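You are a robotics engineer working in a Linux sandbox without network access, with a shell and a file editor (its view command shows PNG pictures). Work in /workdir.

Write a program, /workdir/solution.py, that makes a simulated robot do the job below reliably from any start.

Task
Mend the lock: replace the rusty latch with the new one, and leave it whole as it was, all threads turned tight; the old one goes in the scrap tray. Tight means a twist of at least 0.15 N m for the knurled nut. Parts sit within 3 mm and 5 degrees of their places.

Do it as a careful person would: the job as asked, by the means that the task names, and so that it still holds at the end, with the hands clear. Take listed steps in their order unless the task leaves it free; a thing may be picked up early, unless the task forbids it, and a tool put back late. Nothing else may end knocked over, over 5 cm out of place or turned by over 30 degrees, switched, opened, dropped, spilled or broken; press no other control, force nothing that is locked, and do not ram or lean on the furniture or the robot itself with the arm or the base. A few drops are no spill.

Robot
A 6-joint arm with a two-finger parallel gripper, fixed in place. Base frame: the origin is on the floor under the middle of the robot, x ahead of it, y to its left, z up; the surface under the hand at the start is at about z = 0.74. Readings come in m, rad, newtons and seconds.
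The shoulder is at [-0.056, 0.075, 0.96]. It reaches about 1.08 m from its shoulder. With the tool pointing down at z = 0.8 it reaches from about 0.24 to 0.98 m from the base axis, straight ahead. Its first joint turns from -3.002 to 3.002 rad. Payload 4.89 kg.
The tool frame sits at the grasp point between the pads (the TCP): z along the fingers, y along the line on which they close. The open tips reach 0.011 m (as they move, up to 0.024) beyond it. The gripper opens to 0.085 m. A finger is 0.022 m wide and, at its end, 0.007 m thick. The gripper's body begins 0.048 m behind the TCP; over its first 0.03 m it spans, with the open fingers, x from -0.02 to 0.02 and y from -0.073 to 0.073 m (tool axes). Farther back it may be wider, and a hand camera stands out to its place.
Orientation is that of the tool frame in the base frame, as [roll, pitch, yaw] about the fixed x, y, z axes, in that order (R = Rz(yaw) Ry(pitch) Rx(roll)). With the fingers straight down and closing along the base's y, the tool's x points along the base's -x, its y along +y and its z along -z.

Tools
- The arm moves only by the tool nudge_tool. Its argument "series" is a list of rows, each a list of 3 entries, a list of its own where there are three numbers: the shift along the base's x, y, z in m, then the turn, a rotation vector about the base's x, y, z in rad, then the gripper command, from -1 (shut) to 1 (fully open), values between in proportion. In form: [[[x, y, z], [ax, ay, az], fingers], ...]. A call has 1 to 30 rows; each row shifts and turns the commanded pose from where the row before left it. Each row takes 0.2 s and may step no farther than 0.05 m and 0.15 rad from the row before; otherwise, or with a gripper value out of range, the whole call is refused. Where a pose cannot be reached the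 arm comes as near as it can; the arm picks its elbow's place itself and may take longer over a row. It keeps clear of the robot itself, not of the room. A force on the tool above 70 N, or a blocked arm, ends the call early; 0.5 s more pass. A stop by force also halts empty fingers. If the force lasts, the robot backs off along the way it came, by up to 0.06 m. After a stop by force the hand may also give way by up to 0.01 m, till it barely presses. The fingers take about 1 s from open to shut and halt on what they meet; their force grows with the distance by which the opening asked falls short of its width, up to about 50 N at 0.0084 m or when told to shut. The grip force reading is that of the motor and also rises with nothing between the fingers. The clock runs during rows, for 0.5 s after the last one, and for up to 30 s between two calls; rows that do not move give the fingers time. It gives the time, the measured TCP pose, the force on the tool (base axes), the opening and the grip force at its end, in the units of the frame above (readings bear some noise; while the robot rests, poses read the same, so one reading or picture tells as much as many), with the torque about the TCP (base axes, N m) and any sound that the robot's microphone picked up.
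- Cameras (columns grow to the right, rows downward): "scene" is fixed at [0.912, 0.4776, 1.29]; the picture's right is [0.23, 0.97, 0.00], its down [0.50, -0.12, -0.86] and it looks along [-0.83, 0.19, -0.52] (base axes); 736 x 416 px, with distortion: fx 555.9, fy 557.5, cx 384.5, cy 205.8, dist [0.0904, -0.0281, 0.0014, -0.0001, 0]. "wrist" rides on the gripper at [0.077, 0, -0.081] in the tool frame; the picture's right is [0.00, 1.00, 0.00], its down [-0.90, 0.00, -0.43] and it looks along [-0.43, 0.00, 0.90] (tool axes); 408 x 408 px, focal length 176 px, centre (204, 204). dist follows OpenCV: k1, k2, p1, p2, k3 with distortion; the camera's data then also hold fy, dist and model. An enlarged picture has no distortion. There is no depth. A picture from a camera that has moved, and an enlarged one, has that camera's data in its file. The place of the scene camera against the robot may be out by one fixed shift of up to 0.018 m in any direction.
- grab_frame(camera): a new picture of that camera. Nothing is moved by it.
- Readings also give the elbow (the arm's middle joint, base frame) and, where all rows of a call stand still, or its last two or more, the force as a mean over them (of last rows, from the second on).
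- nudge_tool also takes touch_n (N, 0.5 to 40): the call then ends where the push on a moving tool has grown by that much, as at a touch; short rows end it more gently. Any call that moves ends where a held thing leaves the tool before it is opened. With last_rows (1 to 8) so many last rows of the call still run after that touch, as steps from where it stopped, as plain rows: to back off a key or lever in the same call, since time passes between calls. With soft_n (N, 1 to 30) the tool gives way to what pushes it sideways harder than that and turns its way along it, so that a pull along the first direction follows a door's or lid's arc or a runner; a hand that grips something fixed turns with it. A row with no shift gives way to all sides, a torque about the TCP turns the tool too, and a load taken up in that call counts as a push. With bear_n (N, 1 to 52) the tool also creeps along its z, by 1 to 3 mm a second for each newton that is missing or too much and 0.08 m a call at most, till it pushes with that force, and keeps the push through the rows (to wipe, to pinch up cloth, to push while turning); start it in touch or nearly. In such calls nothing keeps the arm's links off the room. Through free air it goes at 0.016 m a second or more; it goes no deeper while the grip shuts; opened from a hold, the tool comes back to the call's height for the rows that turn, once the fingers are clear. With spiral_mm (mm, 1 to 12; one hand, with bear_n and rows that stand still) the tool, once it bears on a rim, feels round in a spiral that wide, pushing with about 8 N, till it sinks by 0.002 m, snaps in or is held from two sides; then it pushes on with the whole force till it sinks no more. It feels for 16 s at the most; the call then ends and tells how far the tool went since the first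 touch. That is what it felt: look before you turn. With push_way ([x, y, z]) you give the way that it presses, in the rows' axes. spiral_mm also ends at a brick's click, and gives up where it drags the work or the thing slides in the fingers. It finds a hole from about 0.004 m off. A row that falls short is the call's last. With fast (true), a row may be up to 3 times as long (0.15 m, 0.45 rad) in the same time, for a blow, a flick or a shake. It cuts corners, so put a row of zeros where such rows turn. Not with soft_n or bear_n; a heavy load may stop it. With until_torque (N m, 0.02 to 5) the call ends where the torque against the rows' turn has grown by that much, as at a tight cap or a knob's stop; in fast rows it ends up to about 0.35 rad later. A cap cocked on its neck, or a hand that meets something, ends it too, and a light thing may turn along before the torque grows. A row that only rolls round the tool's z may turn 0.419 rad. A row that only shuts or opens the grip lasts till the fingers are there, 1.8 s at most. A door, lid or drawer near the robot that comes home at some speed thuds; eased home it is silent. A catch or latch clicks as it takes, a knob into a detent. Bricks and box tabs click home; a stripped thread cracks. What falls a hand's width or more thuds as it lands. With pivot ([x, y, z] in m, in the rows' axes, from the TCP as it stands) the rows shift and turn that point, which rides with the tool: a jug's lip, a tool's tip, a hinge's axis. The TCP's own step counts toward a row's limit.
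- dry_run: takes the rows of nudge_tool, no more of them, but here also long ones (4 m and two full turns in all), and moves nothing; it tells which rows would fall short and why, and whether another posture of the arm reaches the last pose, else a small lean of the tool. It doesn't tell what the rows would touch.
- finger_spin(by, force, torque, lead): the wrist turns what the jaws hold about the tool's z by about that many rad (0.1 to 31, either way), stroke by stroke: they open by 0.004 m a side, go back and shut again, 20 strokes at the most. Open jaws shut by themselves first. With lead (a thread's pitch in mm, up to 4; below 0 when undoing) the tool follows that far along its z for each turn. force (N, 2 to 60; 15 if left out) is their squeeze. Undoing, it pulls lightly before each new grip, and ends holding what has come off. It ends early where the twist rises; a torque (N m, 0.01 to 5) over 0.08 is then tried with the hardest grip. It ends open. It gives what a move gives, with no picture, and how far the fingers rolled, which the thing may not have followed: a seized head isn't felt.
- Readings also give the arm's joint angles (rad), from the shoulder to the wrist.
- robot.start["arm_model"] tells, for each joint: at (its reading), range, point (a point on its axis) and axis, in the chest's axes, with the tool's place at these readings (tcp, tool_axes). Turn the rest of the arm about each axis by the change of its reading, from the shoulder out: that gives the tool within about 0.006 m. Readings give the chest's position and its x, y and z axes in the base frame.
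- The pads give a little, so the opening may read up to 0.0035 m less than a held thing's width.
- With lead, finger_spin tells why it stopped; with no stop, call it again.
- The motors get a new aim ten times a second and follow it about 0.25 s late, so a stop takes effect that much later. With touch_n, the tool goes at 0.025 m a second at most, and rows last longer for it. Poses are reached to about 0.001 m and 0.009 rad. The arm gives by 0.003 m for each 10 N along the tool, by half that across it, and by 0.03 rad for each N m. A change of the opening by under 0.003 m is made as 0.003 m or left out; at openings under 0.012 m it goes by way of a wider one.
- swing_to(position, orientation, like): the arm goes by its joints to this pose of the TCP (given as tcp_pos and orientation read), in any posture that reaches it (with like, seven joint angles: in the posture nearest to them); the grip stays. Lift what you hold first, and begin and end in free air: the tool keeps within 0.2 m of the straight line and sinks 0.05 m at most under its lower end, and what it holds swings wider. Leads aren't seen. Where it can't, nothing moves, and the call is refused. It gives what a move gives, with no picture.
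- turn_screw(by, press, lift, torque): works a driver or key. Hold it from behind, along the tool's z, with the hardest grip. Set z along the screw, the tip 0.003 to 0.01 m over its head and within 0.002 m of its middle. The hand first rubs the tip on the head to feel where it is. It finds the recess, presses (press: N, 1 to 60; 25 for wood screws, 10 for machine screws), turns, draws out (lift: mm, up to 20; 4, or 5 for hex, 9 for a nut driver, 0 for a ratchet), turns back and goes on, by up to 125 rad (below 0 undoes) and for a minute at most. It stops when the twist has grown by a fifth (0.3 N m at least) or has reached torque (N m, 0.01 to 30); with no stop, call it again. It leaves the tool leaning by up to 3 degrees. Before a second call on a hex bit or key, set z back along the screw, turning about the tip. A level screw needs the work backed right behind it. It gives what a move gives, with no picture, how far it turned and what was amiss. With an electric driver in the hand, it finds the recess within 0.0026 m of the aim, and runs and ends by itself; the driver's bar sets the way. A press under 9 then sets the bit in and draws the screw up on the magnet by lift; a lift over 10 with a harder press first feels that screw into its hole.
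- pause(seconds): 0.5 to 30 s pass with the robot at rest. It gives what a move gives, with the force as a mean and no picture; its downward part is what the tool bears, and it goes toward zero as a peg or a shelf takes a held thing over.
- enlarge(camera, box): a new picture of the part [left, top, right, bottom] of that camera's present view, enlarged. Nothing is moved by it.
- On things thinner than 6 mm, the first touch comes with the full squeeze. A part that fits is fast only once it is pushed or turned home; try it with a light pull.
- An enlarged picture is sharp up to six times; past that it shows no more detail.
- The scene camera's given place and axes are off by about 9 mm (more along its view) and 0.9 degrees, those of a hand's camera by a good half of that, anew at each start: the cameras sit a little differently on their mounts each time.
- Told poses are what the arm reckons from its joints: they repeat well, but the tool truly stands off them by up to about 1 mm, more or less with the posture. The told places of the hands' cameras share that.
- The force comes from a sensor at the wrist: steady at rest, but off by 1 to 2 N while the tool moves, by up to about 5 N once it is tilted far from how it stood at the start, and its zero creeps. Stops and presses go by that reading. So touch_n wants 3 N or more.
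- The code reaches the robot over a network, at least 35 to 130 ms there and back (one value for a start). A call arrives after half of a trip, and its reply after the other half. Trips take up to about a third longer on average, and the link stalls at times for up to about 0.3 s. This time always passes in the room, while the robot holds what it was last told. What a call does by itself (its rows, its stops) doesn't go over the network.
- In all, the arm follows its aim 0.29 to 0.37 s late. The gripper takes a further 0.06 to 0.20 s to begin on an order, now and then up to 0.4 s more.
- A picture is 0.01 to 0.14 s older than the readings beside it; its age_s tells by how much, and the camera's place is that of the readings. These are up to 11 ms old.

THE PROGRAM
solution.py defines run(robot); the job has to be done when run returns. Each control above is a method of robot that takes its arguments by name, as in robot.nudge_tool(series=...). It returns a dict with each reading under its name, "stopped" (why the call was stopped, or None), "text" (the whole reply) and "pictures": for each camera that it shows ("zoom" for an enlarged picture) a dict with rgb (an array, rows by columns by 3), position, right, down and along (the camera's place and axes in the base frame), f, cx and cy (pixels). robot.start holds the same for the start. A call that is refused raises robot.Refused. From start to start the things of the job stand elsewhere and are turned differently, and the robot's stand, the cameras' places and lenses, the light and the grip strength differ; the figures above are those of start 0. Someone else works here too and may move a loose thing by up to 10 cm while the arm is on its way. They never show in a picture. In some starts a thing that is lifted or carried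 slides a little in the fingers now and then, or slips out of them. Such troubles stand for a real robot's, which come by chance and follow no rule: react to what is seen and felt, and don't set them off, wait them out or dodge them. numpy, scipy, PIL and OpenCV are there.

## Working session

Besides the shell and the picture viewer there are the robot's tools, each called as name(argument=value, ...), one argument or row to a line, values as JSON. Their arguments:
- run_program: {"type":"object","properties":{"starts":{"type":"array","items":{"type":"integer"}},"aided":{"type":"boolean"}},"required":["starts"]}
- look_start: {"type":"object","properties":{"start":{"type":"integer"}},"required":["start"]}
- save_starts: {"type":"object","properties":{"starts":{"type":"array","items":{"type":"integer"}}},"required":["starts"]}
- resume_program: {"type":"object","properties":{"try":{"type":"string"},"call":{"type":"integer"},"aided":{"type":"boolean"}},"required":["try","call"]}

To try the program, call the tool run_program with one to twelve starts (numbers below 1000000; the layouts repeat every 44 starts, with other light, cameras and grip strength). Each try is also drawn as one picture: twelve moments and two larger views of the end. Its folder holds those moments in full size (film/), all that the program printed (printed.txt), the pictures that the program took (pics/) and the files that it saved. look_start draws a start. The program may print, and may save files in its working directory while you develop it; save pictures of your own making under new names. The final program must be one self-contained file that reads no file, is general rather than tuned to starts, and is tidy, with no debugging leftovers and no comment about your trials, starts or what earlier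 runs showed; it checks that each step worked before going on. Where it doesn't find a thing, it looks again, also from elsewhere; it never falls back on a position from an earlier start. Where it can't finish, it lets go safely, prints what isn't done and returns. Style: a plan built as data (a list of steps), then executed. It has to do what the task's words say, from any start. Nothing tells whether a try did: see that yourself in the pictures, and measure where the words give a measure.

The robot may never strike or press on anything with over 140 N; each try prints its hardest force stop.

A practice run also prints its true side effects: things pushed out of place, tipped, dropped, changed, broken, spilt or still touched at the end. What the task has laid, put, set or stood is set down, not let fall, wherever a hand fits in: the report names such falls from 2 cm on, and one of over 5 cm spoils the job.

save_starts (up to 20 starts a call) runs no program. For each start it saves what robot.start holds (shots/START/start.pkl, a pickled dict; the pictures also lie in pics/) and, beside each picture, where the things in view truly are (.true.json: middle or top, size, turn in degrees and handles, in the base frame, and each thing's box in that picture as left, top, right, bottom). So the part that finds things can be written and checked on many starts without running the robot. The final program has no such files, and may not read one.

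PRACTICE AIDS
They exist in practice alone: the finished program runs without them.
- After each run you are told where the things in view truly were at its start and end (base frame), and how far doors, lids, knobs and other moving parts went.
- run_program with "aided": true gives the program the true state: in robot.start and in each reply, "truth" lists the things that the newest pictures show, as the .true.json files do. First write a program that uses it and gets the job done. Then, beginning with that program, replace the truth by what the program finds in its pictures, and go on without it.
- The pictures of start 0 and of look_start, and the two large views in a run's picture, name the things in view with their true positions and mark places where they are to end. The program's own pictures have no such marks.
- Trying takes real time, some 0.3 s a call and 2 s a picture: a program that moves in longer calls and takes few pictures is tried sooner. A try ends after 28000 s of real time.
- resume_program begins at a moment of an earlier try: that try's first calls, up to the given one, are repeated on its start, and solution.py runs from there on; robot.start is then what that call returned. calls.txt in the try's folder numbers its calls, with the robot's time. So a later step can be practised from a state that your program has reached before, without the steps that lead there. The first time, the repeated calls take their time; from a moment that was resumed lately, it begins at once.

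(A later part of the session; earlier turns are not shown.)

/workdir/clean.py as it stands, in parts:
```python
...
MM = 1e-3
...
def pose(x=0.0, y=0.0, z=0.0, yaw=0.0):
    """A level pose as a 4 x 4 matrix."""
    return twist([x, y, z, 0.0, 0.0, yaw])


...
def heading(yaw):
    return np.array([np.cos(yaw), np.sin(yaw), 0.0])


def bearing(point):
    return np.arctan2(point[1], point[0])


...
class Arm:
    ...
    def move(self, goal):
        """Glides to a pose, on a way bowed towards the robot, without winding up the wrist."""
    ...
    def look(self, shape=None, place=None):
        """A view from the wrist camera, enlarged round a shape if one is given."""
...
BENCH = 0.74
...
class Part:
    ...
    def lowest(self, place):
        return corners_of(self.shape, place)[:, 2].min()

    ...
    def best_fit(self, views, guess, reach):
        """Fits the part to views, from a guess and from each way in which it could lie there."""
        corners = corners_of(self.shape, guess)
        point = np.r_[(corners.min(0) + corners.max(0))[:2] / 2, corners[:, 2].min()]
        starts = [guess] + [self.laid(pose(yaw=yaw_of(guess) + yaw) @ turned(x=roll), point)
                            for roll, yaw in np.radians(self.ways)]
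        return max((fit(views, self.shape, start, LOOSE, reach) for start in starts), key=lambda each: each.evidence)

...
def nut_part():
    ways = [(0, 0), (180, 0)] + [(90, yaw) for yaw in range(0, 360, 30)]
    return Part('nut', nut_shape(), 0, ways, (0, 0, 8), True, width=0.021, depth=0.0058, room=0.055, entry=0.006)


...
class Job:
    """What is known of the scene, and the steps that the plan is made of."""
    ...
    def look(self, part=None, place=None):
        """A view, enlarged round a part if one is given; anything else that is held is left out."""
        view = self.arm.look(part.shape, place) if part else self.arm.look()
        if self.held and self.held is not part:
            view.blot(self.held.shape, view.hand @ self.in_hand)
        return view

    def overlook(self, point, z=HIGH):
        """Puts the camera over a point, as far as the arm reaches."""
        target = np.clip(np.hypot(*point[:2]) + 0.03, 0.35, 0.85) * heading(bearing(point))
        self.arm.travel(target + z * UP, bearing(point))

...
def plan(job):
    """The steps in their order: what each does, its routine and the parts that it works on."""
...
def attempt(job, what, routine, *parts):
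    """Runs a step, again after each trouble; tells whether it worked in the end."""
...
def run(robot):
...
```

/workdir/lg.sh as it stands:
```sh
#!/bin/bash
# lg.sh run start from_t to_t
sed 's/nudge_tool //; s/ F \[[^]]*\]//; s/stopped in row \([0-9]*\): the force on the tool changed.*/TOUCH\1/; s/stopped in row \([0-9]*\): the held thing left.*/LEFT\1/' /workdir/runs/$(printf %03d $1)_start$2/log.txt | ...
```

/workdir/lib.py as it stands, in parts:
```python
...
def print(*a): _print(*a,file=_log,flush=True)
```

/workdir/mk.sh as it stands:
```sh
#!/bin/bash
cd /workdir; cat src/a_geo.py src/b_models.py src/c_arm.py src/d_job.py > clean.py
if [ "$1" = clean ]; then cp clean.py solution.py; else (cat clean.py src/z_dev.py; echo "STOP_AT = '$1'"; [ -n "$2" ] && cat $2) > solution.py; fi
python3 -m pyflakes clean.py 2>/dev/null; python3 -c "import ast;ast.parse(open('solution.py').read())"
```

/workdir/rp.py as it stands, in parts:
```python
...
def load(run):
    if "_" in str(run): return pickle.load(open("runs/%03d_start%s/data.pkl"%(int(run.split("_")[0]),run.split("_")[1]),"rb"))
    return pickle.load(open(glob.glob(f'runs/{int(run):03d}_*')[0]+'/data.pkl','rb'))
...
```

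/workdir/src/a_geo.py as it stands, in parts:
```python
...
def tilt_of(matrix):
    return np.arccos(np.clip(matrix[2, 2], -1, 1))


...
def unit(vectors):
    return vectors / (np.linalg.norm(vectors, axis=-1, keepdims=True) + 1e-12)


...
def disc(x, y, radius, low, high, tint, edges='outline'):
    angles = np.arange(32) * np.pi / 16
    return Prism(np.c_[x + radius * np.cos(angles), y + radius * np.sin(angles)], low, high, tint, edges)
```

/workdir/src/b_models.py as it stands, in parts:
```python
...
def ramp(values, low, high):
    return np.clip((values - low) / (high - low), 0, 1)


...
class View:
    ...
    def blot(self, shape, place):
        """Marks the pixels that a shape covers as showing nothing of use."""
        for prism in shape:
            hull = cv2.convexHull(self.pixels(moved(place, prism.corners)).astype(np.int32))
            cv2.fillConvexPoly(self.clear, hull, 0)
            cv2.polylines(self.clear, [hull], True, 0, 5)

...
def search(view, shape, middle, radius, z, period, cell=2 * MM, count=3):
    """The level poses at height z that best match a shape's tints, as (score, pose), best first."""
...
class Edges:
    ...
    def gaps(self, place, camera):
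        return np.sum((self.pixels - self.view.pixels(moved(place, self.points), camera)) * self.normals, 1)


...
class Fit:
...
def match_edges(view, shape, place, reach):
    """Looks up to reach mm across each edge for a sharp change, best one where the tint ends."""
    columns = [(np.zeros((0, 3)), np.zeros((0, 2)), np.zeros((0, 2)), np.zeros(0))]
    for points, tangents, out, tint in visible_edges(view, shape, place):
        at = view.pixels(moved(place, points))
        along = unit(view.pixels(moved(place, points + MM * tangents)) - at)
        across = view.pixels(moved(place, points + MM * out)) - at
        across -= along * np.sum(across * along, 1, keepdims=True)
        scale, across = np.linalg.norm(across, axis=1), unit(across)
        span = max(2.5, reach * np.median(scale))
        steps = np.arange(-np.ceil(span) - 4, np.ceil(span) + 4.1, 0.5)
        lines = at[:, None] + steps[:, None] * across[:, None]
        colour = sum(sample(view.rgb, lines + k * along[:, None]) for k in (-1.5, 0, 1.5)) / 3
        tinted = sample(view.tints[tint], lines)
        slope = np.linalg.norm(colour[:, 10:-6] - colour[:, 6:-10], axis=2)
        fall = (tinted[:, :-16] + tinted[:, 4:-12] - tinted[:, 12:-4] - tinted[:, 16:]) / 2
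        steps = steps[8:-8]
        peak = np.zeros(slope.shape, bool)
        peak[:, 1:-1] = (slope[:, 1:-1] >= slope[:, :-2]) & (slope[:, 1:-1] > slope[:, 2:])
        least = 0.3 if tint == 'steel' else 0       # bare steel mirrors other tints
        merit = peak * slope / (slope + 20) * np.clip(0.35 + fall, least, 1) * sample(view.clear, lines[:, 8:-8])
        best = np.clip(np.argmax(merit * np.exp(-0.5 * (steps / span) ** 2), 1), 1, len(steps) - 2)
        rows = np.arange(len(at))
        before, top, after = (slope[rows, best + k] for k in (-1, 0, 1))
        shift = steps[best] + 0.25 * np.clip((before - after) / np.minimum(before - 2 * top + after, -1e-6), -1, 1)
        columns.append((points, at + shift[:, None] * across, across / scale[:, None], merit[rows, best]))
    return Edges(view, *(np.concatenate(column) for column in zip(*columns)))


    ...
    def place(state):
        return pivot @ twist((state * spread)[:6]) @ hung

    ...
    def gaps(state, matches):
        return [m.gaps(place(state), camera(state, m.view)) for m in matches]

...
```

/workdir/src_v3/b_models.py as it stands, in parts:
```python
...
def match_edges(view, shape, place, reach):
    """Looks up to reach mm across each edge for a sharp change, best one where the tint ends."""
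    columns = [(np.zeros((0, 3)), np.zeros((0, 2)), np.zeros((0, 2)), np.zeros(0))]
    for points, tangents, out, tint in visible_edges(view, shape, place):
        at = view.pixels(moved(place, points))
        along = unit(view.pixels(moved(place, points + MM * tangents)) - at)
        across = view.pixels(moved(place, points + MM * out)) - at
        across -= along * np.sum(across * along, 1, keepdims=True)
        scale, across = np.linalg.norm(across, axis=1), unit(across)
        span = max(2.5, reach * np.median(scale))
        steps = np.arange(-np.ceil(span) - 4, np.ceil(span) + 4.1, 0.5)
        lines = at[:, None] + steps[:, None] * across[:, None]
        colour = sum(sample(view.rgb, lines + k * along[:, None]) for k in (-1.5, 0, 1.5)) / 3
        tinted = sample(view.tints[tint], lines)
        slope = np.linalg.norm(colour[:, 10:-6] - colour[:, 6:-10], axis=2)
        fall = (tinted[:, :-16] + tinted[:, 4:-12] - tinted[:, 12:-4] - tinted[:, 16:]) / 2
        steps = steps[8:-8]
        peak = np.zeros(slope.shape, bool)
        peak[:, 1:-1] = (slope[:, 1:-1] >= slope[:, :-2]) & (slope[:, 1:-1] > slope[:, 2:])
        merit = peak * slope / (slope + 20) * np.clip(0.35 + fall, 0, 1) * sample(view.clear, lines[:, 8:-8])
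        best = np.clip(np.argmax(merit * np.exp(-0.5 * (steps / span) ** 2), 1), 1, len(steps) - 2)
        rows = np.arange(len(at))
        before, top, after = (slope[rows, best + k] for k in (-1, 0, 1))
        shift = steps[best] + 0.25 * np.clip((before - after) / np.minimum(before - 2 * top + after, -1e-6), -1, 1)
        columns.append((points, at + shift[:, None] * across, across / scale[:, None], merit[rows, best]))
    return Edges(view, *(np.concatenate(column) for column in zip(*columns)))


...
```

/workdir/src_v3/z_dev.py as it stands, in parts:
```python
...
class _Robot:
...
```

```bash
cd /workdir && W=130 ./lg.sh 27 50 270 420; python3 rp.py 27_50:f19,f20,f21
```

```text
270.7 61 pause [451.2 622. 837.1] w 0.0 
286.1 fit#13 locate nut [22, 23] 0.02 (451.4 621.9 741.2 | -0.0 0.0 150.1) 
292.0 search 24 0.99@0.405,0.632 0.58@0.513,0.746 0.54@0.553,0.754
292.0 search 24 0.95@0.407,0.628 0.53@0.505,0.732 0.51@0.541,0.738
292.0 search 24 0.78@0.409,0.622 0.59@0.351,0.680 0.52@0.381,0.680
292.0 fit#14 spot nut [25] 1.00 (404.8 632.7 736.7 | -0.0 0.1 0.0) 
294.1 fit#15 confirm nut [25, 26] 1.00 (405.1 632.2 739.1 | -0.3 -0.1 0.0) 
299.7 fit#16 locate nut [27, 28] 1.00 (405.2 632.0 738.7 | 0.3 0.5 0.0) 
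308.3 84 [405.9 631.8 790.6] w 0.0364 
309.7 align 2 [-0.8, 0.8, 6.0] [-0.5, -0.2, -2.6]
312.9 88 [405.1 632.7 764.6] w 0.0364 
314.5 TROUBLE the fingers did not close on the nut
324.1 fit#17 locate nut [31, 32] 0.02 (406.8 632.0 737.5 | -0.2 0.2 0.0) 
330.0 search 33 0.78@0.515,0.746 0.75@0.419,0.550 0.44@0.375,0.702
330.0 search 33 0.78@0.415,0.556 0.74@0.503,0.732 0.52@0.375,0.692
330.0 search 33 0.78@0.409,0.560 0.61@0.373,0.680 0.60@0.487,0.714
330.0 fit#18 spot nut [34] 0.75 (514.8 748.3 738.5 | -0.5 0.4 0.0) 
332.1 fit#19 confirm nut [34, 35] 0.60 (506.5 739.1 751.1 | -2.5 2.6 -0.0) 
334.3 fit#20 spot nut [36] 1.00 (417.0 551.2 743.0 | 0.9 1.1 0.0) 
336.2 fit#21 confirm nut [36, 37] 1.00 (417.8 550.2 739.1 | 0.4 0.7 0.0) 
341.8 fit#22 locate nut [38, 39] 1.00 (417.9 550.0 740.5 | -0.1 1.2 0.0) 
350.6 115 [418. 550.9 792.4] w 0.0364 
350.6 align 1 [-0.4, -0.0, 2.8] [-0.4, -0.0, 2.8]
353.8 117 [417.9 550.7 766.3] w 0.0364 
356.8 119 [417.8 550.9 775.9] w 0.022 
361.2 fit#23 inspect nut [41] 0.98 (443.4 629.7 810.3 | -1.0 0.9 -0.0) hand (-0.1 -0.0 -26.1 | -1.2 0.9 -52.6) 
368.4 124 [443.1 629. 766.4] w 0.022 TOUCH25
379.1 fit#24 locate nut [42, 43] 0.98 (443.8 628.7 739.5 | -0.9 1.5 0.1) 
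379.1 STEP unscrew the second nut and lay it aside call 132 cpu 17
384.0 fit#25 locate nut [44, 45] 0.96 (398.9 747.0 784.7 | -1.1 0.5 -0.0) 
389.8 139 [399.2 747.7 836.7] w 0.0356 
389.8 align 1 [-0.7, -0.1, -2.5] [-0.7, -0.1, -2.5]
393.0 141 [398.9 748.1 811. ] w 0.0356 
```

View /tmp/a.png

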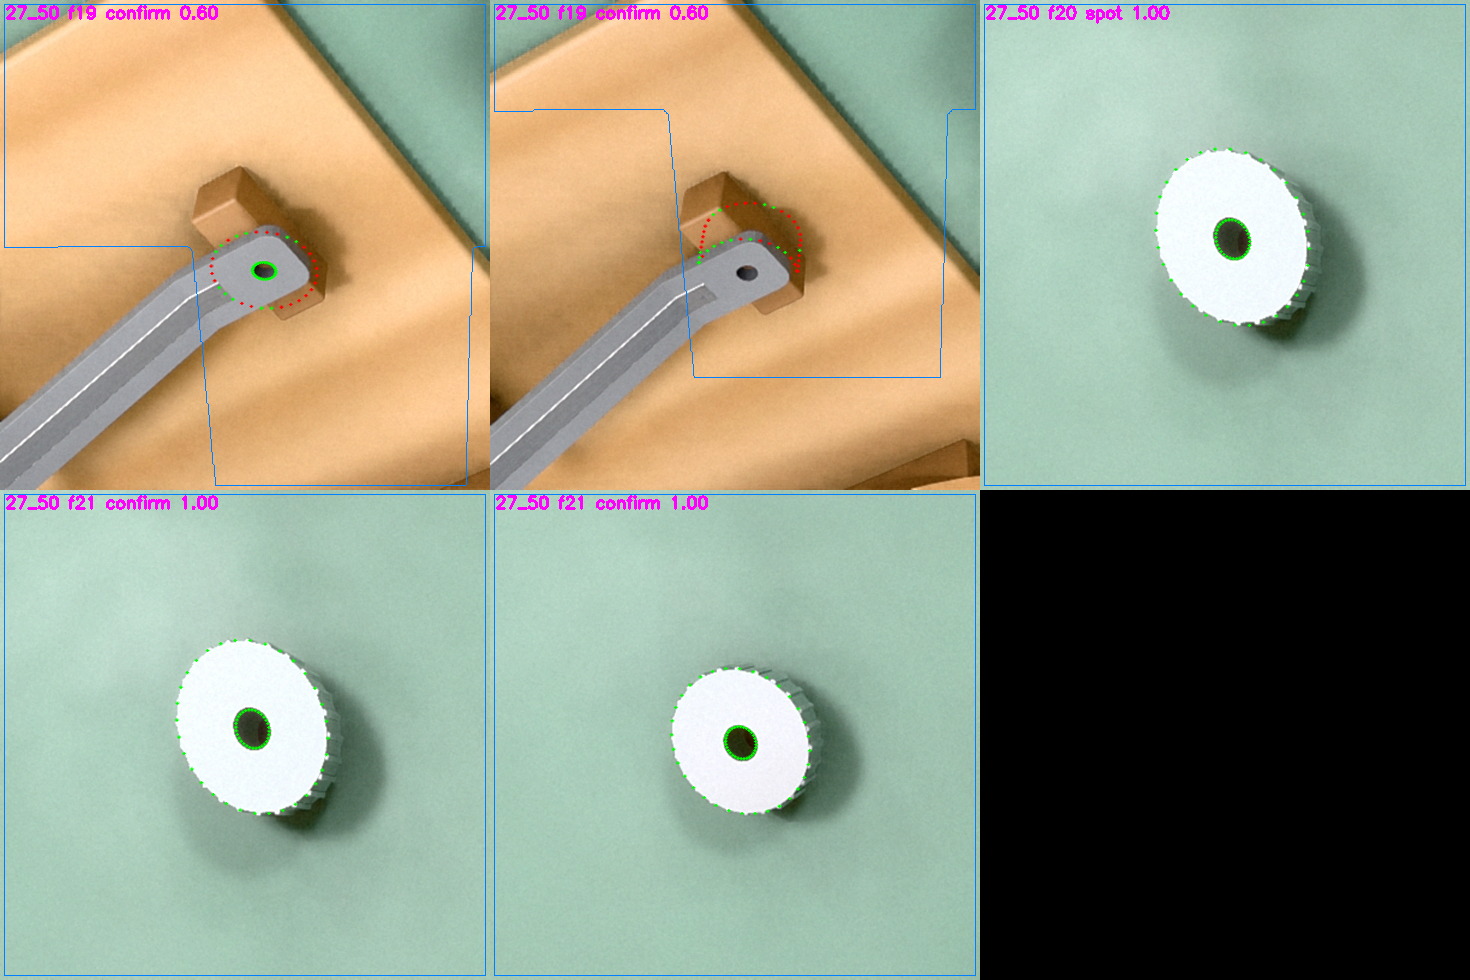

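```bash
cd /workdir && grep -h " spot \| confirm " runs/02[67]_*/log.txt | awk '{for(i=1;i<=NF;i++) if ($i ~ /^[01]\.[0-9][0-9]$/) {s=$i; break}; print $3,$4,s}' | sort | awk '{k=$1" "$2; a[k]=a[k]" "$3} END {for (k in a) print k":"a[k]}' | sort | cut -c1-400
cat > drill_fp.py <<'EOF'

def scenario(robot):
    job = Job(_Robot(robot))
    for step in plan(job)[:3]: attempt(job, *step)
    arm = job.arm; L = job.lock.place[:3, 3]
    levels = BENCH + np.array([0, 0.021, 0.045])
    stands = [(L + [0.1, -0.09, 0], 0.15), (L + [0.16, -0.06, 0], 0.24), (L + [0, -0.08, 0], 0.15), (L + [-0.12, 0.0, 0], 0.24), (L + [0.2, -0.1, 0], 0.31)]
    for point, z in stands:
        job.overlook(point, BENCH + z)
        view = job.look()
        for other in job.nuts: view.blot(other.shape, other.place)
        todo = []
        for part, n in ((nut_part(), 5), (job.rusty, 1), (job.new, 2)):
            hits = [hit for lz in levels for hit in search(view, part.shape, point, z, lz, part.period, 2 * MM)]
            for score, guess in sorted(hits, key=lambda hit: -hit[0])[:n]:
                if score < 0.25: break
                close = job.look(part, guess); todo.append((part, close, spot(part, [close], guess)))
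        here = arm.hand; arm.move(pose(*-0.04 * heading(bearing(here[:3, 3]))) @ here)
        for part, close, found in todo:
            if found.share > 0.4: confirm(part, [close, job.look(part, found.place)], found.place)
def spot(part, views, guess): return part.best_fit(views, guess, 8)
def confirm(part, views, guess): return part.best_fit(views, guess, 8)
EOF
./mk.sh '' drill_fp.py
```

```text
confirm cover: 0.97 0.98
confirm lock: 0.85 0.85 0.86 0.86 0.87 0.87 0.88 0.88 0.90 0.91 0.92 0.95
confirm new: 0.64 0.70 0.75 0.84 0.89 0.90 0.94 0.94 0.95 0.96 0.96 0.98
confirm nut: 0.60 0.67 0.70 0.70 0.72 0.74 0.74 0.76 0.76 0.78 0.80 0.81 0.81 0.82 0.82 0.85 0.85 0.88 0.88 0.91 1.00 1.00 1.00 1.00 1.00 1.00 1.00
confirm scrap: 0.70 0.86 0.89 0.89 0.90 0.90 0.94 0.96 0.97 0.98 0.98 0.98
spot cover: 0.98 0.98
spot lock: 0.85 0.87 0.88 0.90 0.92 0.92 0.93 0.96 0.96 0.96 0.97 0.98
spot new: 0.73 0.77 0.81 0.91 0.92 0.92 0.94 0.95 0.97 0.98 0.99 0.99
spot nut: 0.62 0.63 0.63 0.72 0.72 0.73 0.73 0.73 0.74 0.74 0.75 0.75 0.76 0.77 0.82 0.87 0.93 0.94 0.94 0.94 1.00 1.00 1.00 1.00 1.00 1.00 1.00
spot scrap: 0.85 0.85 0.86 0.88 0.89 0.89 0.96 0.97 0.97 0.97 0.98 0.98
```

run_program(
  starts=[50,51,3],
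  aided=true,
)

```text
start 50: the program ran to its end; ended at 148 s after 128 calls; force stops 0; side effects: none; picture: runs/028_start50/film.png
truly, at the start (base frame, m): new latch middle [0.183, 0.596, 0.748], turned -147.0 degrees; lock cover middle [0.355, 0.75, 0.794], turned 0.0 degrees; knurled nut middle [0.308, 0.722, 0.791], turned 0.0 degrees; knurled nut middle [0.399, 0.747, 0.791], turned 0.0 degrees; rusty latch middle [0.376, 0.769, 0.769], turned 0.0 degrees; scrap tray top [0.225, 0.814, 0.744], turned -108.0 degrees
truly, at the end (base frame, m): new latch middle [0.183, 0.596, 0.748], turned -147.0 degrees; lock cover middle [0.355, 0.75, 0.794], turned 0.0 degrees; knurled nut middle [0.308, 0.722, 0.791], turned 0.0 degrees; knurled nut middle [0.399, 0.747, 0.791], turned 0.0 degrees; rusty latch middle [0.376, 0.769, 0.769], turned 0.0 degrees; scrap tray top [0.225, 0.814, 0.744], turned -108.0 degrees; shank middle [0.553, 0.74, 0.779], turned 0.0 degrees; cork filler middle [0.659, 0.741, 0.762], turned 0.0 degrees; parts board middle [0.605, 0.79, 0.767], turned 0.0 degrees; leather sole middle [0.605, 0.849, 0.779], turned 0.0 degrees; toe plate middle [0.719, 0.741, 0.762], turned 0.0 degrees

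start 51: the program ran to its end; ended at 140 s after 129 calls; force stops 0; side effects: none; picture: runs/028_start51/film.png
truly, at the start (base frame, m): new latch middle [0.222, 0.544, 0.748], turned -166.0 degrees; lock cover middle [0.405, 0.65, 0.794], turned 0.0 degrees; knurled nut middle [0.358, 0.622, 0.791], turned 0.0 degrees; knurled nut middle [0.449, 0.647, 0.791], turned 0.0 degrees; rusty latch middle [0.426, 0.669, 0.769], turned 0.0 degrees; scrap tray top [0.162, 0.694, 0.744], turned -179.0 degrees
truly, at the end (base frame, m): new latch middle [0.222, 0.544, 0.748], turned -166.0 degrees; lock cover middle [0.405, 0.65, 0.794], turned 0.0 degrees; knurled nut middle [0.358, 0.622, 0.791], turned 0.0 degrees; knurled nut middle [0.449, 0.647, 0.791], turned 0.0 degrees; rusty latch middle [0.426, 0.669, 0.769], turned 0.0 degrees; scrap tray top [0.162, 0.694, 0.744], turned -179.0 degrees; shank middle [0.603, 0.64, 0.779], turned 0.0 degrees; cork filler middle [0.709, 0.641, 0.762], turned 0.0 degrees; leather sole middle [0.655, 0.749, 0.779], turned 0.0 degrees; parts board middle [0.655, 0.69, 0.767], turned 0.0 degrees; toe plate middle [0.769, 0.641, 0.762], turned 0.0 degrees

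start 3: the program ran to its end; ended at 141 s after 128 calls; force stops 0; side effects: none; picture: runs/028_start3/film.png
truly, at the start (base frame, m): new latch middle [0.1, 0.555, 0.748], turned -13.0 degrees; lock cover middle [0.455, 0.65, 0.794], turned 0.0 degrees; knurled nut middle [0.408, 0.622, 0.791], turned 0.0 degrees; knurled nut middle [0.499, 0.647, 0.791], turned 0.0 degrees; rusty latch middle [0.476, 0.669, 0.769], turned 0.0 degrees; scrap tray top [0.269, 0.604, 0.744], turned -125.0 degrees
truly, at the end (base frame, m): new latch middle [0.1, 0.555, 0.748], turned -13.0 degrees; lock cover middle [0.455, 0.65, 0.794], turned 0.0 degrees; knurled nut middle [0.408, 0.622, 0.791], turned 0.0 degrees; knurled nut middle [0.499, 0.647, 0.791], turned 0.0 degrees; rusty latch middle [0.476, 0.669, 0.769], turned 0.0 degrees; scrap tray top [0.269, 0.604, 0.744], turned -125.0 degrees; shank middle [0.653, 0.64, 0.779], turned 0.0 degrees; cork filler middle [0.759, 0.641, 0.762], turned 0.0 degrees; parts board middle [0.705, 0.69, 0.767], turned 0.0 degrees; leather sole middle [0.705, 0.749, 0.779], turned 0.0 degrees; toe plate middle [0.819, 0.641, 0.762], turned 0.0 degrees
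```

```bash
cd /workdir && for s in 50 51 3; do echo == $s; grep " spot \| confirm " runs/028_start$s/log.txt | tail -n +7 | sed 's/ T\[.*//' | awk '{for(i=1;i<=NF;i++) if ($i ~ /^[01]\.[0-9][0-9]$/) {s=$i; break}; if (s>0.42) print}' | sed 's/^ *//; s/  */ /g' | cut -d' ' -f2- | cut -c1-90; done
```

```text
== 50
fit#12 spot nut [19] 0.68 (511.1 745.8 740.5 | -0.2 0.3 -0.0) 
fit#13 spot nut [20] 0.64 (346.6 682.4 799.9 | 88.4 -0.4 90.0) 
fit#14 spot nut [21] 0.56 (379.8 694.6 795.9 | 88.8 0.0 1.3) 
fit#15 spot nut [22] 0.64 (505.8 738.2 753.7 | -1.5 0.3 0.0) 
fit#16 spot nut [23] 0.65 (329.4 696.8 764.5 | 88.8 1.3 89.4) 
fit#20 confirm nut [19, 27] 0.65 (506.4 739.2 751.4 | -2.5 1.8 -0.0) 
fit#21 confirm nut [20, 28] 0.56 (329.0 696.3 766.0 | 92.1 1.6 90.3) 
fit#22 confirm nut [21, 29] 0.60 (372.0 696.2 766.0 | 94.1 -1.0 91.7) 
fit#23 confirm nut [22, 30] 0.65 (506.4 739.1 751.4 | -2.9 2.3 -0.1) 
fit#24 confirm nut [23, 31] 0.43 (329.5 701.4 761.3 | 89.8 0.1 60.4) 
fit#25 spot nut [33] 0.59 (607.4 757.1 772.8 | 87.6 0.3 -0.6) 
fit#26 spot nut [34] 0.59 (628.8 757.8 751.4 | 88.9 0.5 -88.9) 
fit#27 spot nut [35] 0.72 (509.3 745.6 736.5 | -0.6 0.2 -0.0) 
fit#28 spot nut [36] 0.52 (341.1 688.7 791.1 | 88.3 0.9 90.2) 
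fit#29 spot nut [37] 0.62 (594.3 745.9 796.3 | 88.1 0.4 -0.8) 
fit#33 confirm nut [33, 41] 0.64 (599.6 750.1 787.2 | 87.5 -1.3 -1.5) 
fit#34 confirm nut [34, 42] 0.43 (603.4 754.4 780.0 | 90.3 0.2 -0.1) 
fit#35 confirm nut [35, 43] 0.68 (507.1 739.7 749.6 | -3.4 1.1 -0.0) 
fit#36 confirm nut [36, 44] 0.63 (328.8 696.6 764.7 | 89.6 1.6 89.5) 
fit#37 confirm nut [37, 45] 0.61 (598.1 748.5 789.8 | 87.7 -1.1 -1.4) 
fit#38 spot nut [47] 0.54 (363.9 695.4 795.0 | 87.9 -0.0 -0.6) 
fit#39 spot nut [48] 0.51 (336.9 695.5 795.4 | 88.9 -0.1 -0.1) 
fit#40 spot nut [49] 0.57 (383.2 696.9 763.5 | 88.7 -0.4 -89.7) 
fit#41 spot nut [50] 0.62 (338.1 696.7 763.9 | 89.5 -0.5 -89.7) 
fit#42 spot nut [51] 0.58 (384.2 697.2 762.7 | 89.8 0.1 -89.6) 
fit#46 confirm nut [47, 55] 0.59 (381.5 695.8 767.1 | 89.9 0.2 -90.0) 
fit#47 confirm nut [48, 56] 0.51 (338.1 696.0 766.5 | 89.6 0.1 -90.1) 
fit#48 confirm nut [49, 57] 0.60 (383.9 698.2 758.7 | 87.3 1.6 -89.1) 
fit#49 confirm nut [50, 58] 0.56 (338.0 698.2 758.8 | 90.0 1.8 -90.1) 
fit#50 confirm nut [51, 59] 0.57 (381.8 696.4 766.0 | 88.5 -0.6 -88.1) 
fit#51 spot nut [61] 0.65 (368.9 706.0 766.6 | 88.6 -0.0 -0.8) 
fit#52 spot nut [62] 0.69 (380.4 705.9 745.9 | 88.6 -0.0 -0.8) 
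fit#53 spot nut [63] 0.71 (479.1 736.5 778.9 | 0.4 3.4 0.0) 
fit#54 spot nut [64] 0.73 (326.2 706.1 791.5 | 89.6 0.2 -0.7) 
fit#55 spot nut [65] 0.71 (354.9 706.0 791.4 | 89.1 0.0 -0.4) 
fit#57 spot new latch [67] 0.86 (178.0 599.6 747.4 | -97.3 -6.7 -148.7) 
fit#58 spot new latch [68] 0.88 (181.5 592.5 732.7 | -3.5 -1.7 -147.5) 
fit#59 confirm nut [61, 69] 0.61 (369.4 705.9 765.3 | 87.6 0.6 -1.9) 
fit#60 confirm nut [62, 70] 0.50 (381.2 708.9 744.9 | 89.7 -0.6 -0.3) 
fit#62 confirm nut [64, 72] 0.50 (329.3 705.9 782.5 | 88.2 -0.8 -1.1) 
fit#63 confirm nut [65, 73] 0.57 (357.7 706.3 786.8 | 91.9 0.1 -0.8) 
fit#64 confirm new latch [67, 74] 0.89 (182.4 594.2 737.5 | 0.6 -1.0 -147.6) 
fit#65 confirm new latch [68, 75] 0.89 (182.7 595.0 739.4 | 0.3 -0.5 -147.4) 
fit#66 spot nut [77] 0.60 (602.6 757.1 772.4 | 89.0 -0.6 0.4) 
fit#67 spot nut [78] 0.55 (608.9 766.9 751.9 | 88.2 -0.1 0.5) 
fit#68 spot nut [79] 0.74 (507.4 746.8 732.9 | -1.6 0.6 -0.0) 
fit#69 spot nut [80] 0.60 (594.8 745.6 796.7 | 88.8 -0.5 0.4) 
fit#70 spot nut [81] 0.59 (383.8 697.2 795.1 | 86.8 -0.0 0.6) 
fit#74 confirm nut [77, 85] 0.60 (598.1 750.7 786.5 | 89.3 -0.8 0.3) 
fit#75 confirm nut [78, 86] 0.58 (599.2 752.0 784.0 | 89.1 2.3 0.3) 
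fit#76 confirm nut [79, 87] 0.67 (506.8 740.0 748.9 | -3.6 1.6 -0.1) 
fit#77 confirm nut [80, 88] 0.62 (596.7 748.2 790.8 | 88.2 -0.8 0.2) 
fit#78 confirm nut [81, 89] 0.57 (374.8 694.2 771.7 | 93.1 0.4 91.7) 
== 51
fit#12 spot nut [19] 0.50 (431.6 592.5 798.1 | 88.6 -0.1 0.9) 
fit#13 spot nut [20] 0.67 (562.5 645.4 739.9 | -0.4 0.1 -0.0) 
fit#14 spot nut [21] 0.53 (405.9 593.1 796.4 | 88.4 -0.0 0.3) 
fit#15 spot nut [22] 0.65 (558.0 638.8 751.3 | -1.3 0.3 0.0) 
fit#16 spot nut [23] 0.56 (425.0 595.7 765.8 | 93.3 1.1 90.1) 
fit#20 confirm nut [19, 27] 0.50 (423.3 595.1 767.4 | 93.1 1.4 91.5) 
fit#21 confirm nut [20, 28] 0.65 (557.7 638.7 751.0 | -2.6 2.2 -0.1) 
fit#22 confirm nut [21, 29] 0.53 (380.6 595.3 766.9 | 92.2 -1.1 90.5) 
fit#23 confirm nut [22, 30] 0.65 (557.5 638.2 751.6 | -3.5 1.9 -0.1) 
fit#25 spot nut [33] 0.56 (665.6 652.0 770.4 | 90.4 0.3 -60.7) 
fit#26 spot nut [34] 0.61 (676.2 651.9 751.2 | 87.5 -0.0 -89.5) 
fit#27 spot nut [35] 0.74 (559.6 644.2 733.3 | -0.8 0.4 -0.0) 
fit#28 spot nut [36] 0.58 (645.0 646.1 797.4 | 87.6 -0.2 -0.4) 
fit#29 spot nut [37] 0.61 (558.3 639.0 751.1 | -1.3 0.4 0.0) 
fit#33 confirm nut [33, 41] 0.57 (649.6 649.3 788.3 | 88.2 2.5 -1.2) 
fit#34 confirm nut [34, 42] 0.44 (677.7 654.5 755.4 | 87.2 0.3 -88.8) 
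fit#35 confirm nut [35, 43] 0.65 (557.9 638.5 750.4 | -4.6 2.5 -0.1) 
fit#36 confirm nut [36, 44] 0.53 (647.3 646.7 792.7 | 85.2 1.1 -1.7) 
fit#37 confirm nut [37, 45] 0.63 (558.0 638.5 750.1 | -4.8 2.0 -0.1) 
fit#38 spot nut [47] 0.50 (414.9 594.1 798.3 | 88.5 -0.0 -0.7) 
fit#39 spot nut [48] 0.49 (380.0 591.9 791.5 | 87.1 -0.1 60.8) 
fit#40 spot nut [49] 0.60 (389.5 596.7 763.6 | 88.8 -0.2 -89.7) 
fit#41 spot nut [50] 0.55 (434.7 596.6 763.9 | 88.7 -0.4 -89.6) 
fit#42 spot nut [51] 0.61 (389.5 596.9 762.8 | 88.7 0.2 -89.6) 
fit#46 confirm nut [47, 55] 0.56 (433.5 595.9 765.8 | 91.1 -1.2 -90.4) 
fit#47 confirm nut [48, 56] 0.50 (389.5 596.3 764.9 | 89.0 -0.7 -89.6) 
fit#49 confirm nut [50, 58] 0.58 (433.6 596.2 765.2 | 89.6 -1.7 -89.5) 
fit#50 confirm nut [51, 59] 0.47 (389.4 599.9 754.6 | 89.7 3.1 -90.2) 
fit#51 spot nut [61] 0.67 (531.2 636.8 779.4 | 1.1 3.0 0.0) 
fit#52 spot nut [62] 0.70 (447.7 595.3 735.3 | 89.5 1.9 -90.2) 
fit#53 spot nut [63] 0.61 (420.5 606.3 767.0 | 89.1 -0.0 -0.5) 
fit#54 spot nut [64] 0.51 (406.9 596.0 782.3 | 0.2 0.7 0.0) 
fit#55 spot nut [65] 0.62 (377.4 606.2 793.2 | 89.7 0.1 -0.5) 
fit#56 spot rusty latch [66] 0.46 (320.7 640.8 810.2 | 92.4 0.7 89.4) 
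fit#57 spot new latch [67] 0.89 (223.1 543.9 737.8 | -0.1 1.1 -165.9) 
fit#58 spot new latch [68] 0.91 (222.9 543.6 736.8 | 0.2 -0.9 -166.3) 
fit#60 confirm nut [62, 70] 0.47 (435.6 596.8 756.6 | 88.4 -1.8 -89.9) 
fit#61 confirm nut [63, 71] 0.51 (435.0 596.9 757.7 | 88.3 0.9 -89.7) 
fit#62 confirm nut [64, 72] 0.48 (409.5 606.3 787.1 | 90.7 -0.1 -0.3) 
fit#65 confirm new latch [67, 75] 0.88 (223.2 544.0 738.4 | 1.1 -0.4 -165.9) 
fit#66 confirm new latch [68, 76] 0.84 (223.2 544.0 738.2 | 1.1 -0.4 -165.9) 
fit#67 spot nut [78] 0.61 (645.8 645.8 796.8 | 89.2 0.2 0.3) 
fit#68 spot nut [79] 0.52 (657.1 663.1 752.2 | 88.0 -0.1 0.3) 
fit#69 spot nut [80] 0.58 (651.5 654.1 775.1 | 88.8 0.1 -0.4) 
fit#70 spot nut [81] 0.71 (557.6 645.2 731.7 | -1.4 -0.0 0.0) 
fit#71 spot nut [82] 0.55 (437.5 598.7 796.8 | 86.2 -0.2 -0.4) 
fit#75 confirm nut [78, 86] 0.57 (646.9 646.6 792.9 | 87.8 1.6 -0.3) 
fit#77 confirm nut [80, 88] 0.58 (648.3 648.6 788.2 | 87.4 2.2 0.1) 
fit#78 confirm nut [81, 89] 0.63 (558.1 638.7 748.5 | -5.4 0.8 -0.1) 
fit#79 confirm nut [82, 90] 0.50 (427.3 604.5 769.4 | 85.6 1.8 0.9) 
== 3
fit#12 spot nut [19] 0.59 (448.0 583.3 797.5 | 88.5 -0.3 90.8) 
fit#13 spot nut [20] 0.69 (611.9 644.5 741.3 | 0.2 0.0 -0.0) 
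fit#14 spot nut [21] 0.59 (483.5 586.0 804.3 | 92.4 0.2 90.5) 
fit#15 spot nut [22] 0.63 (607.3 638.3 752.5 | -1.2 0.6 0.0) 
fit#16 spot nut [23] 0.66 (430.4 596.2 762.7 | 89.3 0.4 89.7) 
fit#20 confirm nut [19, 27] 0.57 (430.7 595.4 765.6 | 89.7 0.2 90.4) 
fit#21 confirm nut [20, 28] 0.64 (607.6 639.1 751.4 | -0.8 1.4 -0.0) 
fit#22 confirm nut [21, 29] 0.45 (490.3 591.0 777.2 | 87.4 0.7 -89.7) 
fit#23 confirm nut [22, 30] 0.67 (607.3 638.5 752.0 | -2.0 1.4 -0.0) 
fit#24 confirm nut [23, 31] 0.58 (427.6 597.7 756.9 | 88.0 1.8 89.8) 
fit#25 spot nut [33] 0.73 (413.4 821.9 753.4 | 87.8 -0.0 29.5) 
fit#26 spot nut [34] 0.70 (428.0 795.6 758.1 | 0.9 0.3 0.0) 
fit#27 spot nut [35] 0.59 (718.9 646.1 771.3 | 87.8 -0.1 -89.6) 
fit#28 spot nut [36] 0.57 (729.7 653.7 752.5 | 89.2 0.0 -89.6) 
fit#29 spot nut [37] 0.57 (490.3 596.2 797.0 | 88.5 -0.6 -28.3) 
fit#34 confirm nut [34, 42] 0.67 (431.9 788.4 766.1 | 0.0 0.5 0.0) 
fit#35 confirm nut [35, 43] 0.59 (700.4 649.3 787.8 | 86.7 -0.8 -1.0) 
fit#36 confirm nut [36, 44] 0.55 (701.9 650.5 785.4 | 87.6 2.5 -0.9) 
fit#37 confirm nut [37, 45] 0.54 (475.0 594.4 767.8 | 92.5 0.1 93.1) 
fit#38 spot nut [47] 0.54 (470.6 593.7 796.0 | 89.0 0.2 -28.6) 
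fit#39 spot nut [48] 0.58 (485.2 597.0 762.2 | 88.6 0.5 -89.5) 
fit#40 spot nut [49] 0.56 (440.4 590.3 791.8 | 89.3 -0.0 -90.1) 
fit#41 spot nut [50] 0.63 (485.8 597.2 761.5 | 89.2 -0.2 -89.9) 
fit#42 spot nut [51] 0.61 (439.6 596.8 762.4 | 89.1 0.6 -89.5) 
fit#46 confirm nut [47, 55] 0.58 (483.7 596.3 764.8 | 90.3 0.8 -89.5) 
fit#47 confirm nut [48, 56] 0.60 (484.0 596.6 764.0 | 90.5 2.0 -89.4) 
fit#48 confirm nut [49, 57] 0.52 (439.4 596.6 763.2 | 88.6 3.2 -89.4) 
fit#49 confirm nut [50, 58] 0.60 (483.7 596.5 764.4 | 90.1 3.1 -89.5) 
fit#50 confirm nut [51, 59] 0.51 (439.4 598.3 756.3 | 89.8 -0.8 -89.6) 
fit#51 spot nut [61] 0.68 (447.5 806.6 737.0 | -0.4 0.2 0.0) 
fit#52 spot nut [62] 0.65 (438.5 793.6 758.4 | 0.5 1.2 -0.0) 
fit#53 spot nut [63] 0.65 (377.0 846.9 754.7 | -178.7 -3.4 -0.0) 
fit#54 spot nut [64] 0.63 (372.3 829.8 777.3 | -178.9 -0.1 0.0) 
fit#55 spot nut [65] 0.70 (477.2 855.7 797.3 | 91.5 0.4 -90.7) 
fit#56 spot rusty latch [66] 0.55 (384.2 652.9 789.3 | -170.8 -1.1 -89.9) 
fit#60 confirm nut [62, 70] 0.55 (435.9 791.3 763.1 | 1.0 3.3 -0.0) 
fit#64 confirm rusty latch [66, 74] 0.43 (391.6 661.6 749.6 | 0.9 -1.6 -90.5) 
fit#65 spot nut [76] 0.67 (418.6 809.6 739.5 | 0.7 1.0 0.0) 
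fit#66 spot nut [77] 0.71 (422.9 802.9 773.8 | 88.5 0.0 29.3) 
fit#67 spot nut [78] 0.54 (703.4 655.2 773.5 | 88.1 -0.1 0.3) 
fit#68 spot nut [79] 0.66 (695.2 644.6 798.1 | 88.7 -0.0 0.4) 
fit#69 spot nut [80] 0.55 (710.6 664.8 751.5 | 87.7 -0.1 0.6) 
fit#70 spot rusty latch [81] 0.48 (929.8 731.0 807.6 | 177.8 -1.9 46.5) 
fit#73 confirm nut [76, 84] 0.46 (419.0 808.9 740.9 | 2.0 1.7 0.0) 
fit#74 confirm nut [77, 85] 0.69 (425.8 798.8 779.2 | 88.9 -0.0 28.2) 
fit#75 confirm nut [78, 86] 0.64 (698.2 648.0 789.6 | 87.6 -1.5 0.4) 
fit#76 confirm nut [79, 87] 0.67 (697.2 646.9 792.1 | 87.8 0.0 -0.2) 
```

```bash
cd /workdir && python3 - <<'EOF'
p='/workdir/src/b_models.py'; s=open(p).read()
s=s.replace('''        least = 0.3 if tint == 'steel' else 0       # bare steel mirrors other tints
''','').replace("np.clip(0.35 + fall, least, 1)","np.clip(0.35 + fall, 0, 1)")
open(p,'w').write(s)
p='/workdir/src/a_geo.py'; s=open(p).read()
s=s.replace("    angles = np.arange(32) * np.pi / 16\n","    angles = np.linspace(0, 2 * np.pi, int(4 * radius), endpoint=False)\n")
open(p,'w').write(s)
EOF
./mk.sh; cat > ev.py <<'EOF'
import sys
from rp import *
from multiprocessing import Pool
def sect(views,shape,place):
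    out=[]
    for v in views:
        m=match_edges(v,shape,place,.8); g=m.gaps(place,v.camera)
        sup=(np.abs(g)<np.maximum(.6,.9*np.linalg.norm(m.normals,axis=1)))*ramp(m.merit,.08,.25)
        n=unit(m.normals); a=np.arange(12)*np.pi/6
        w=np.maximum(n@np.array([np.cos(a),np.sin(a)]),0)**2
        out.append(((sup@w+.8)/(w.sum(0)+1)).min())
    return min(out)
def one(run):
    d=load(run); out=[]
    for n,f in enumerate(d['fits']):
        if f['name']!='nut' or f['who'] not in('spot','confirm','locate'): continue
        if f['out'][1]<.42: continue
        if run=='27_46' and 57<n<95 and n%3: continue
        part=nut_part(); vs=[view(d,i) for i in f['ids']]
        r=part.best_fit(vs,f['guess'],5 if f['who']=='locate' else 8)
        true=not(run.startswith('28') or (run=='27_50' and n in(18,19)) or (run=='26_3' and n==45))
        out.append((true,f['who'],run,n,f['out'][1],r.share,sect(vs,part.shape,r.place),part.lowest(r.place)*1e3-740,np.degrees(tilt_of(r.place)),np.linalg.norm(r.place[:3,3]-f['out'][0][:3,3])*1e3))
    return out
if __name__=='__main__':
    with Pool(2,maxtasksperchild=1) as p: R=sum(p.map(one,'28_50 28_51 28_3 27_46 26_3 27_45 27_50 27_51 26_10 26_29 26_5 27_48 27_53'.split(),1),[])
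    pickle.dump(R,open('/tmp/ev.pkl','wb'))
    for true in (1,0):
        for who in ('spot','confirm','locate'):
            r=[x for x in R if x[0]==true and x[1]==who]
            if not r: continue
            print('true' if true else 'false',who,len(r))
            for k,nm in ((5,'share'),(6,'sect')):
                print('   ',nm,' '.join(f'{x[k]:.2f}({x[8]:.0f},{x[7]:.0f})' for x in sorted(r,key=lambda x:x[k]*(1 if true else -1))[:10]))
    print('moved',sorted([round(x[9],2) for x in R if x[0] and x[1]=='locate' and x[8]<30])[-10:])
EOF
time python3 ev.py
```

```text
true spot 13
    share 0.82(179,-3) 0.87(180,-4) 0.88(90,0) 0.88(90,0) 0.92(90,-0) 0.94(179,-5) 0.98(1,-3) 1.00(0,-4) 1.00(0,-4) 1.00(0,-4)
    sect 0.68(179,-3) 0.71(180,-4) 0.74(90,0) 0.78(90,0) 0.85(90,-0) 0.86(179,-5) 0.92(1,-3) 0.98(1,-1) 0.99(0,-5) 0.99(0,-4)
true confirm 14
    share 0.82(178,-1) 0.83(91,-1) 0.84(91,-1) 0.85(91,-1) 0.85(178,-1) 0.86(177,-0) 0.92(89,1) 0.96(1,-2) 0.98(2,-1) 0.98(3,-1)
    sect 0.67(178,-1) 0.70(178,-1) 0.74(91,-1) 0.74(177,-0) 0.76(91,-1) 0.80(91,-1) 0.82(89,1) 0.83(1,-2) 0.92(3,-1) 0.92(3,-1)
true locate 117
    share 0.81(92,-2) 0.81(178,-2) 0.82(1,47) 0.83(178,-2) 0.84(90,0) 0.85(177,-1) 0.85(178,-1) 0.86(177,-1) 0.86(177,-1) 0.86(2,45)
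    sect 0.48(1,47) 0.54(3,1) 0.54(92,-2) 0.64(2,45) 0.67(178,-2) 0.70(177,-1) 0.70(178,-2) 0.71(178,-1) 0.71(177,-1) 0.71(1,-1)
false spot 76
    share 0.67(90,13) 0.65(89,46) 0.64(89,46) 0.64(89,12) 0.63(89,11) 0.63(2,-12) 0.63(1,-12) 0.62(90,10) 0.62(88,45) 0.62(87,46)
    sect 0.46(1,-12) 0.46(2,-12) 0.43(90,46) 0.40(3,-6) 0.38(90,8) 0.38(89,20) 0.37(2,-13) 0.36(89,49) 0.36(90,10) 0.36(93,52)
false confirm 64
    share 0.62(88,41) 0.62(88,39) 0.59(90,36) 0.59(89,35) 0.59(89,40) 0.58(90,7) 0.58(87,39) 0.57(89,37) 0.57(89,35) 0.56(89,36)
    sect 0.36(93,14) 0.33(93,20) 0.32(88,12) 0.31(90,34) 0.28(89,15) 0.28(90,5) 0.26(89,14) 0.26(2,-12) 0.26(6,4) 0.26(4,3)
false locate 1
    share 0.26(88,-2)
    sect 0.14(88,-2)
moved [np.float64(0.75), np.float64(0.8), np.float64(0.82), np.float64(0.89), np.float64(0.89), np.float64(0.9), np.float64(1.0), np.float64(1.09), np.float64(1.22), np.float64(1.25)]
real	1m2.196s
user	1m57.526s
sys	0m0.801s
```

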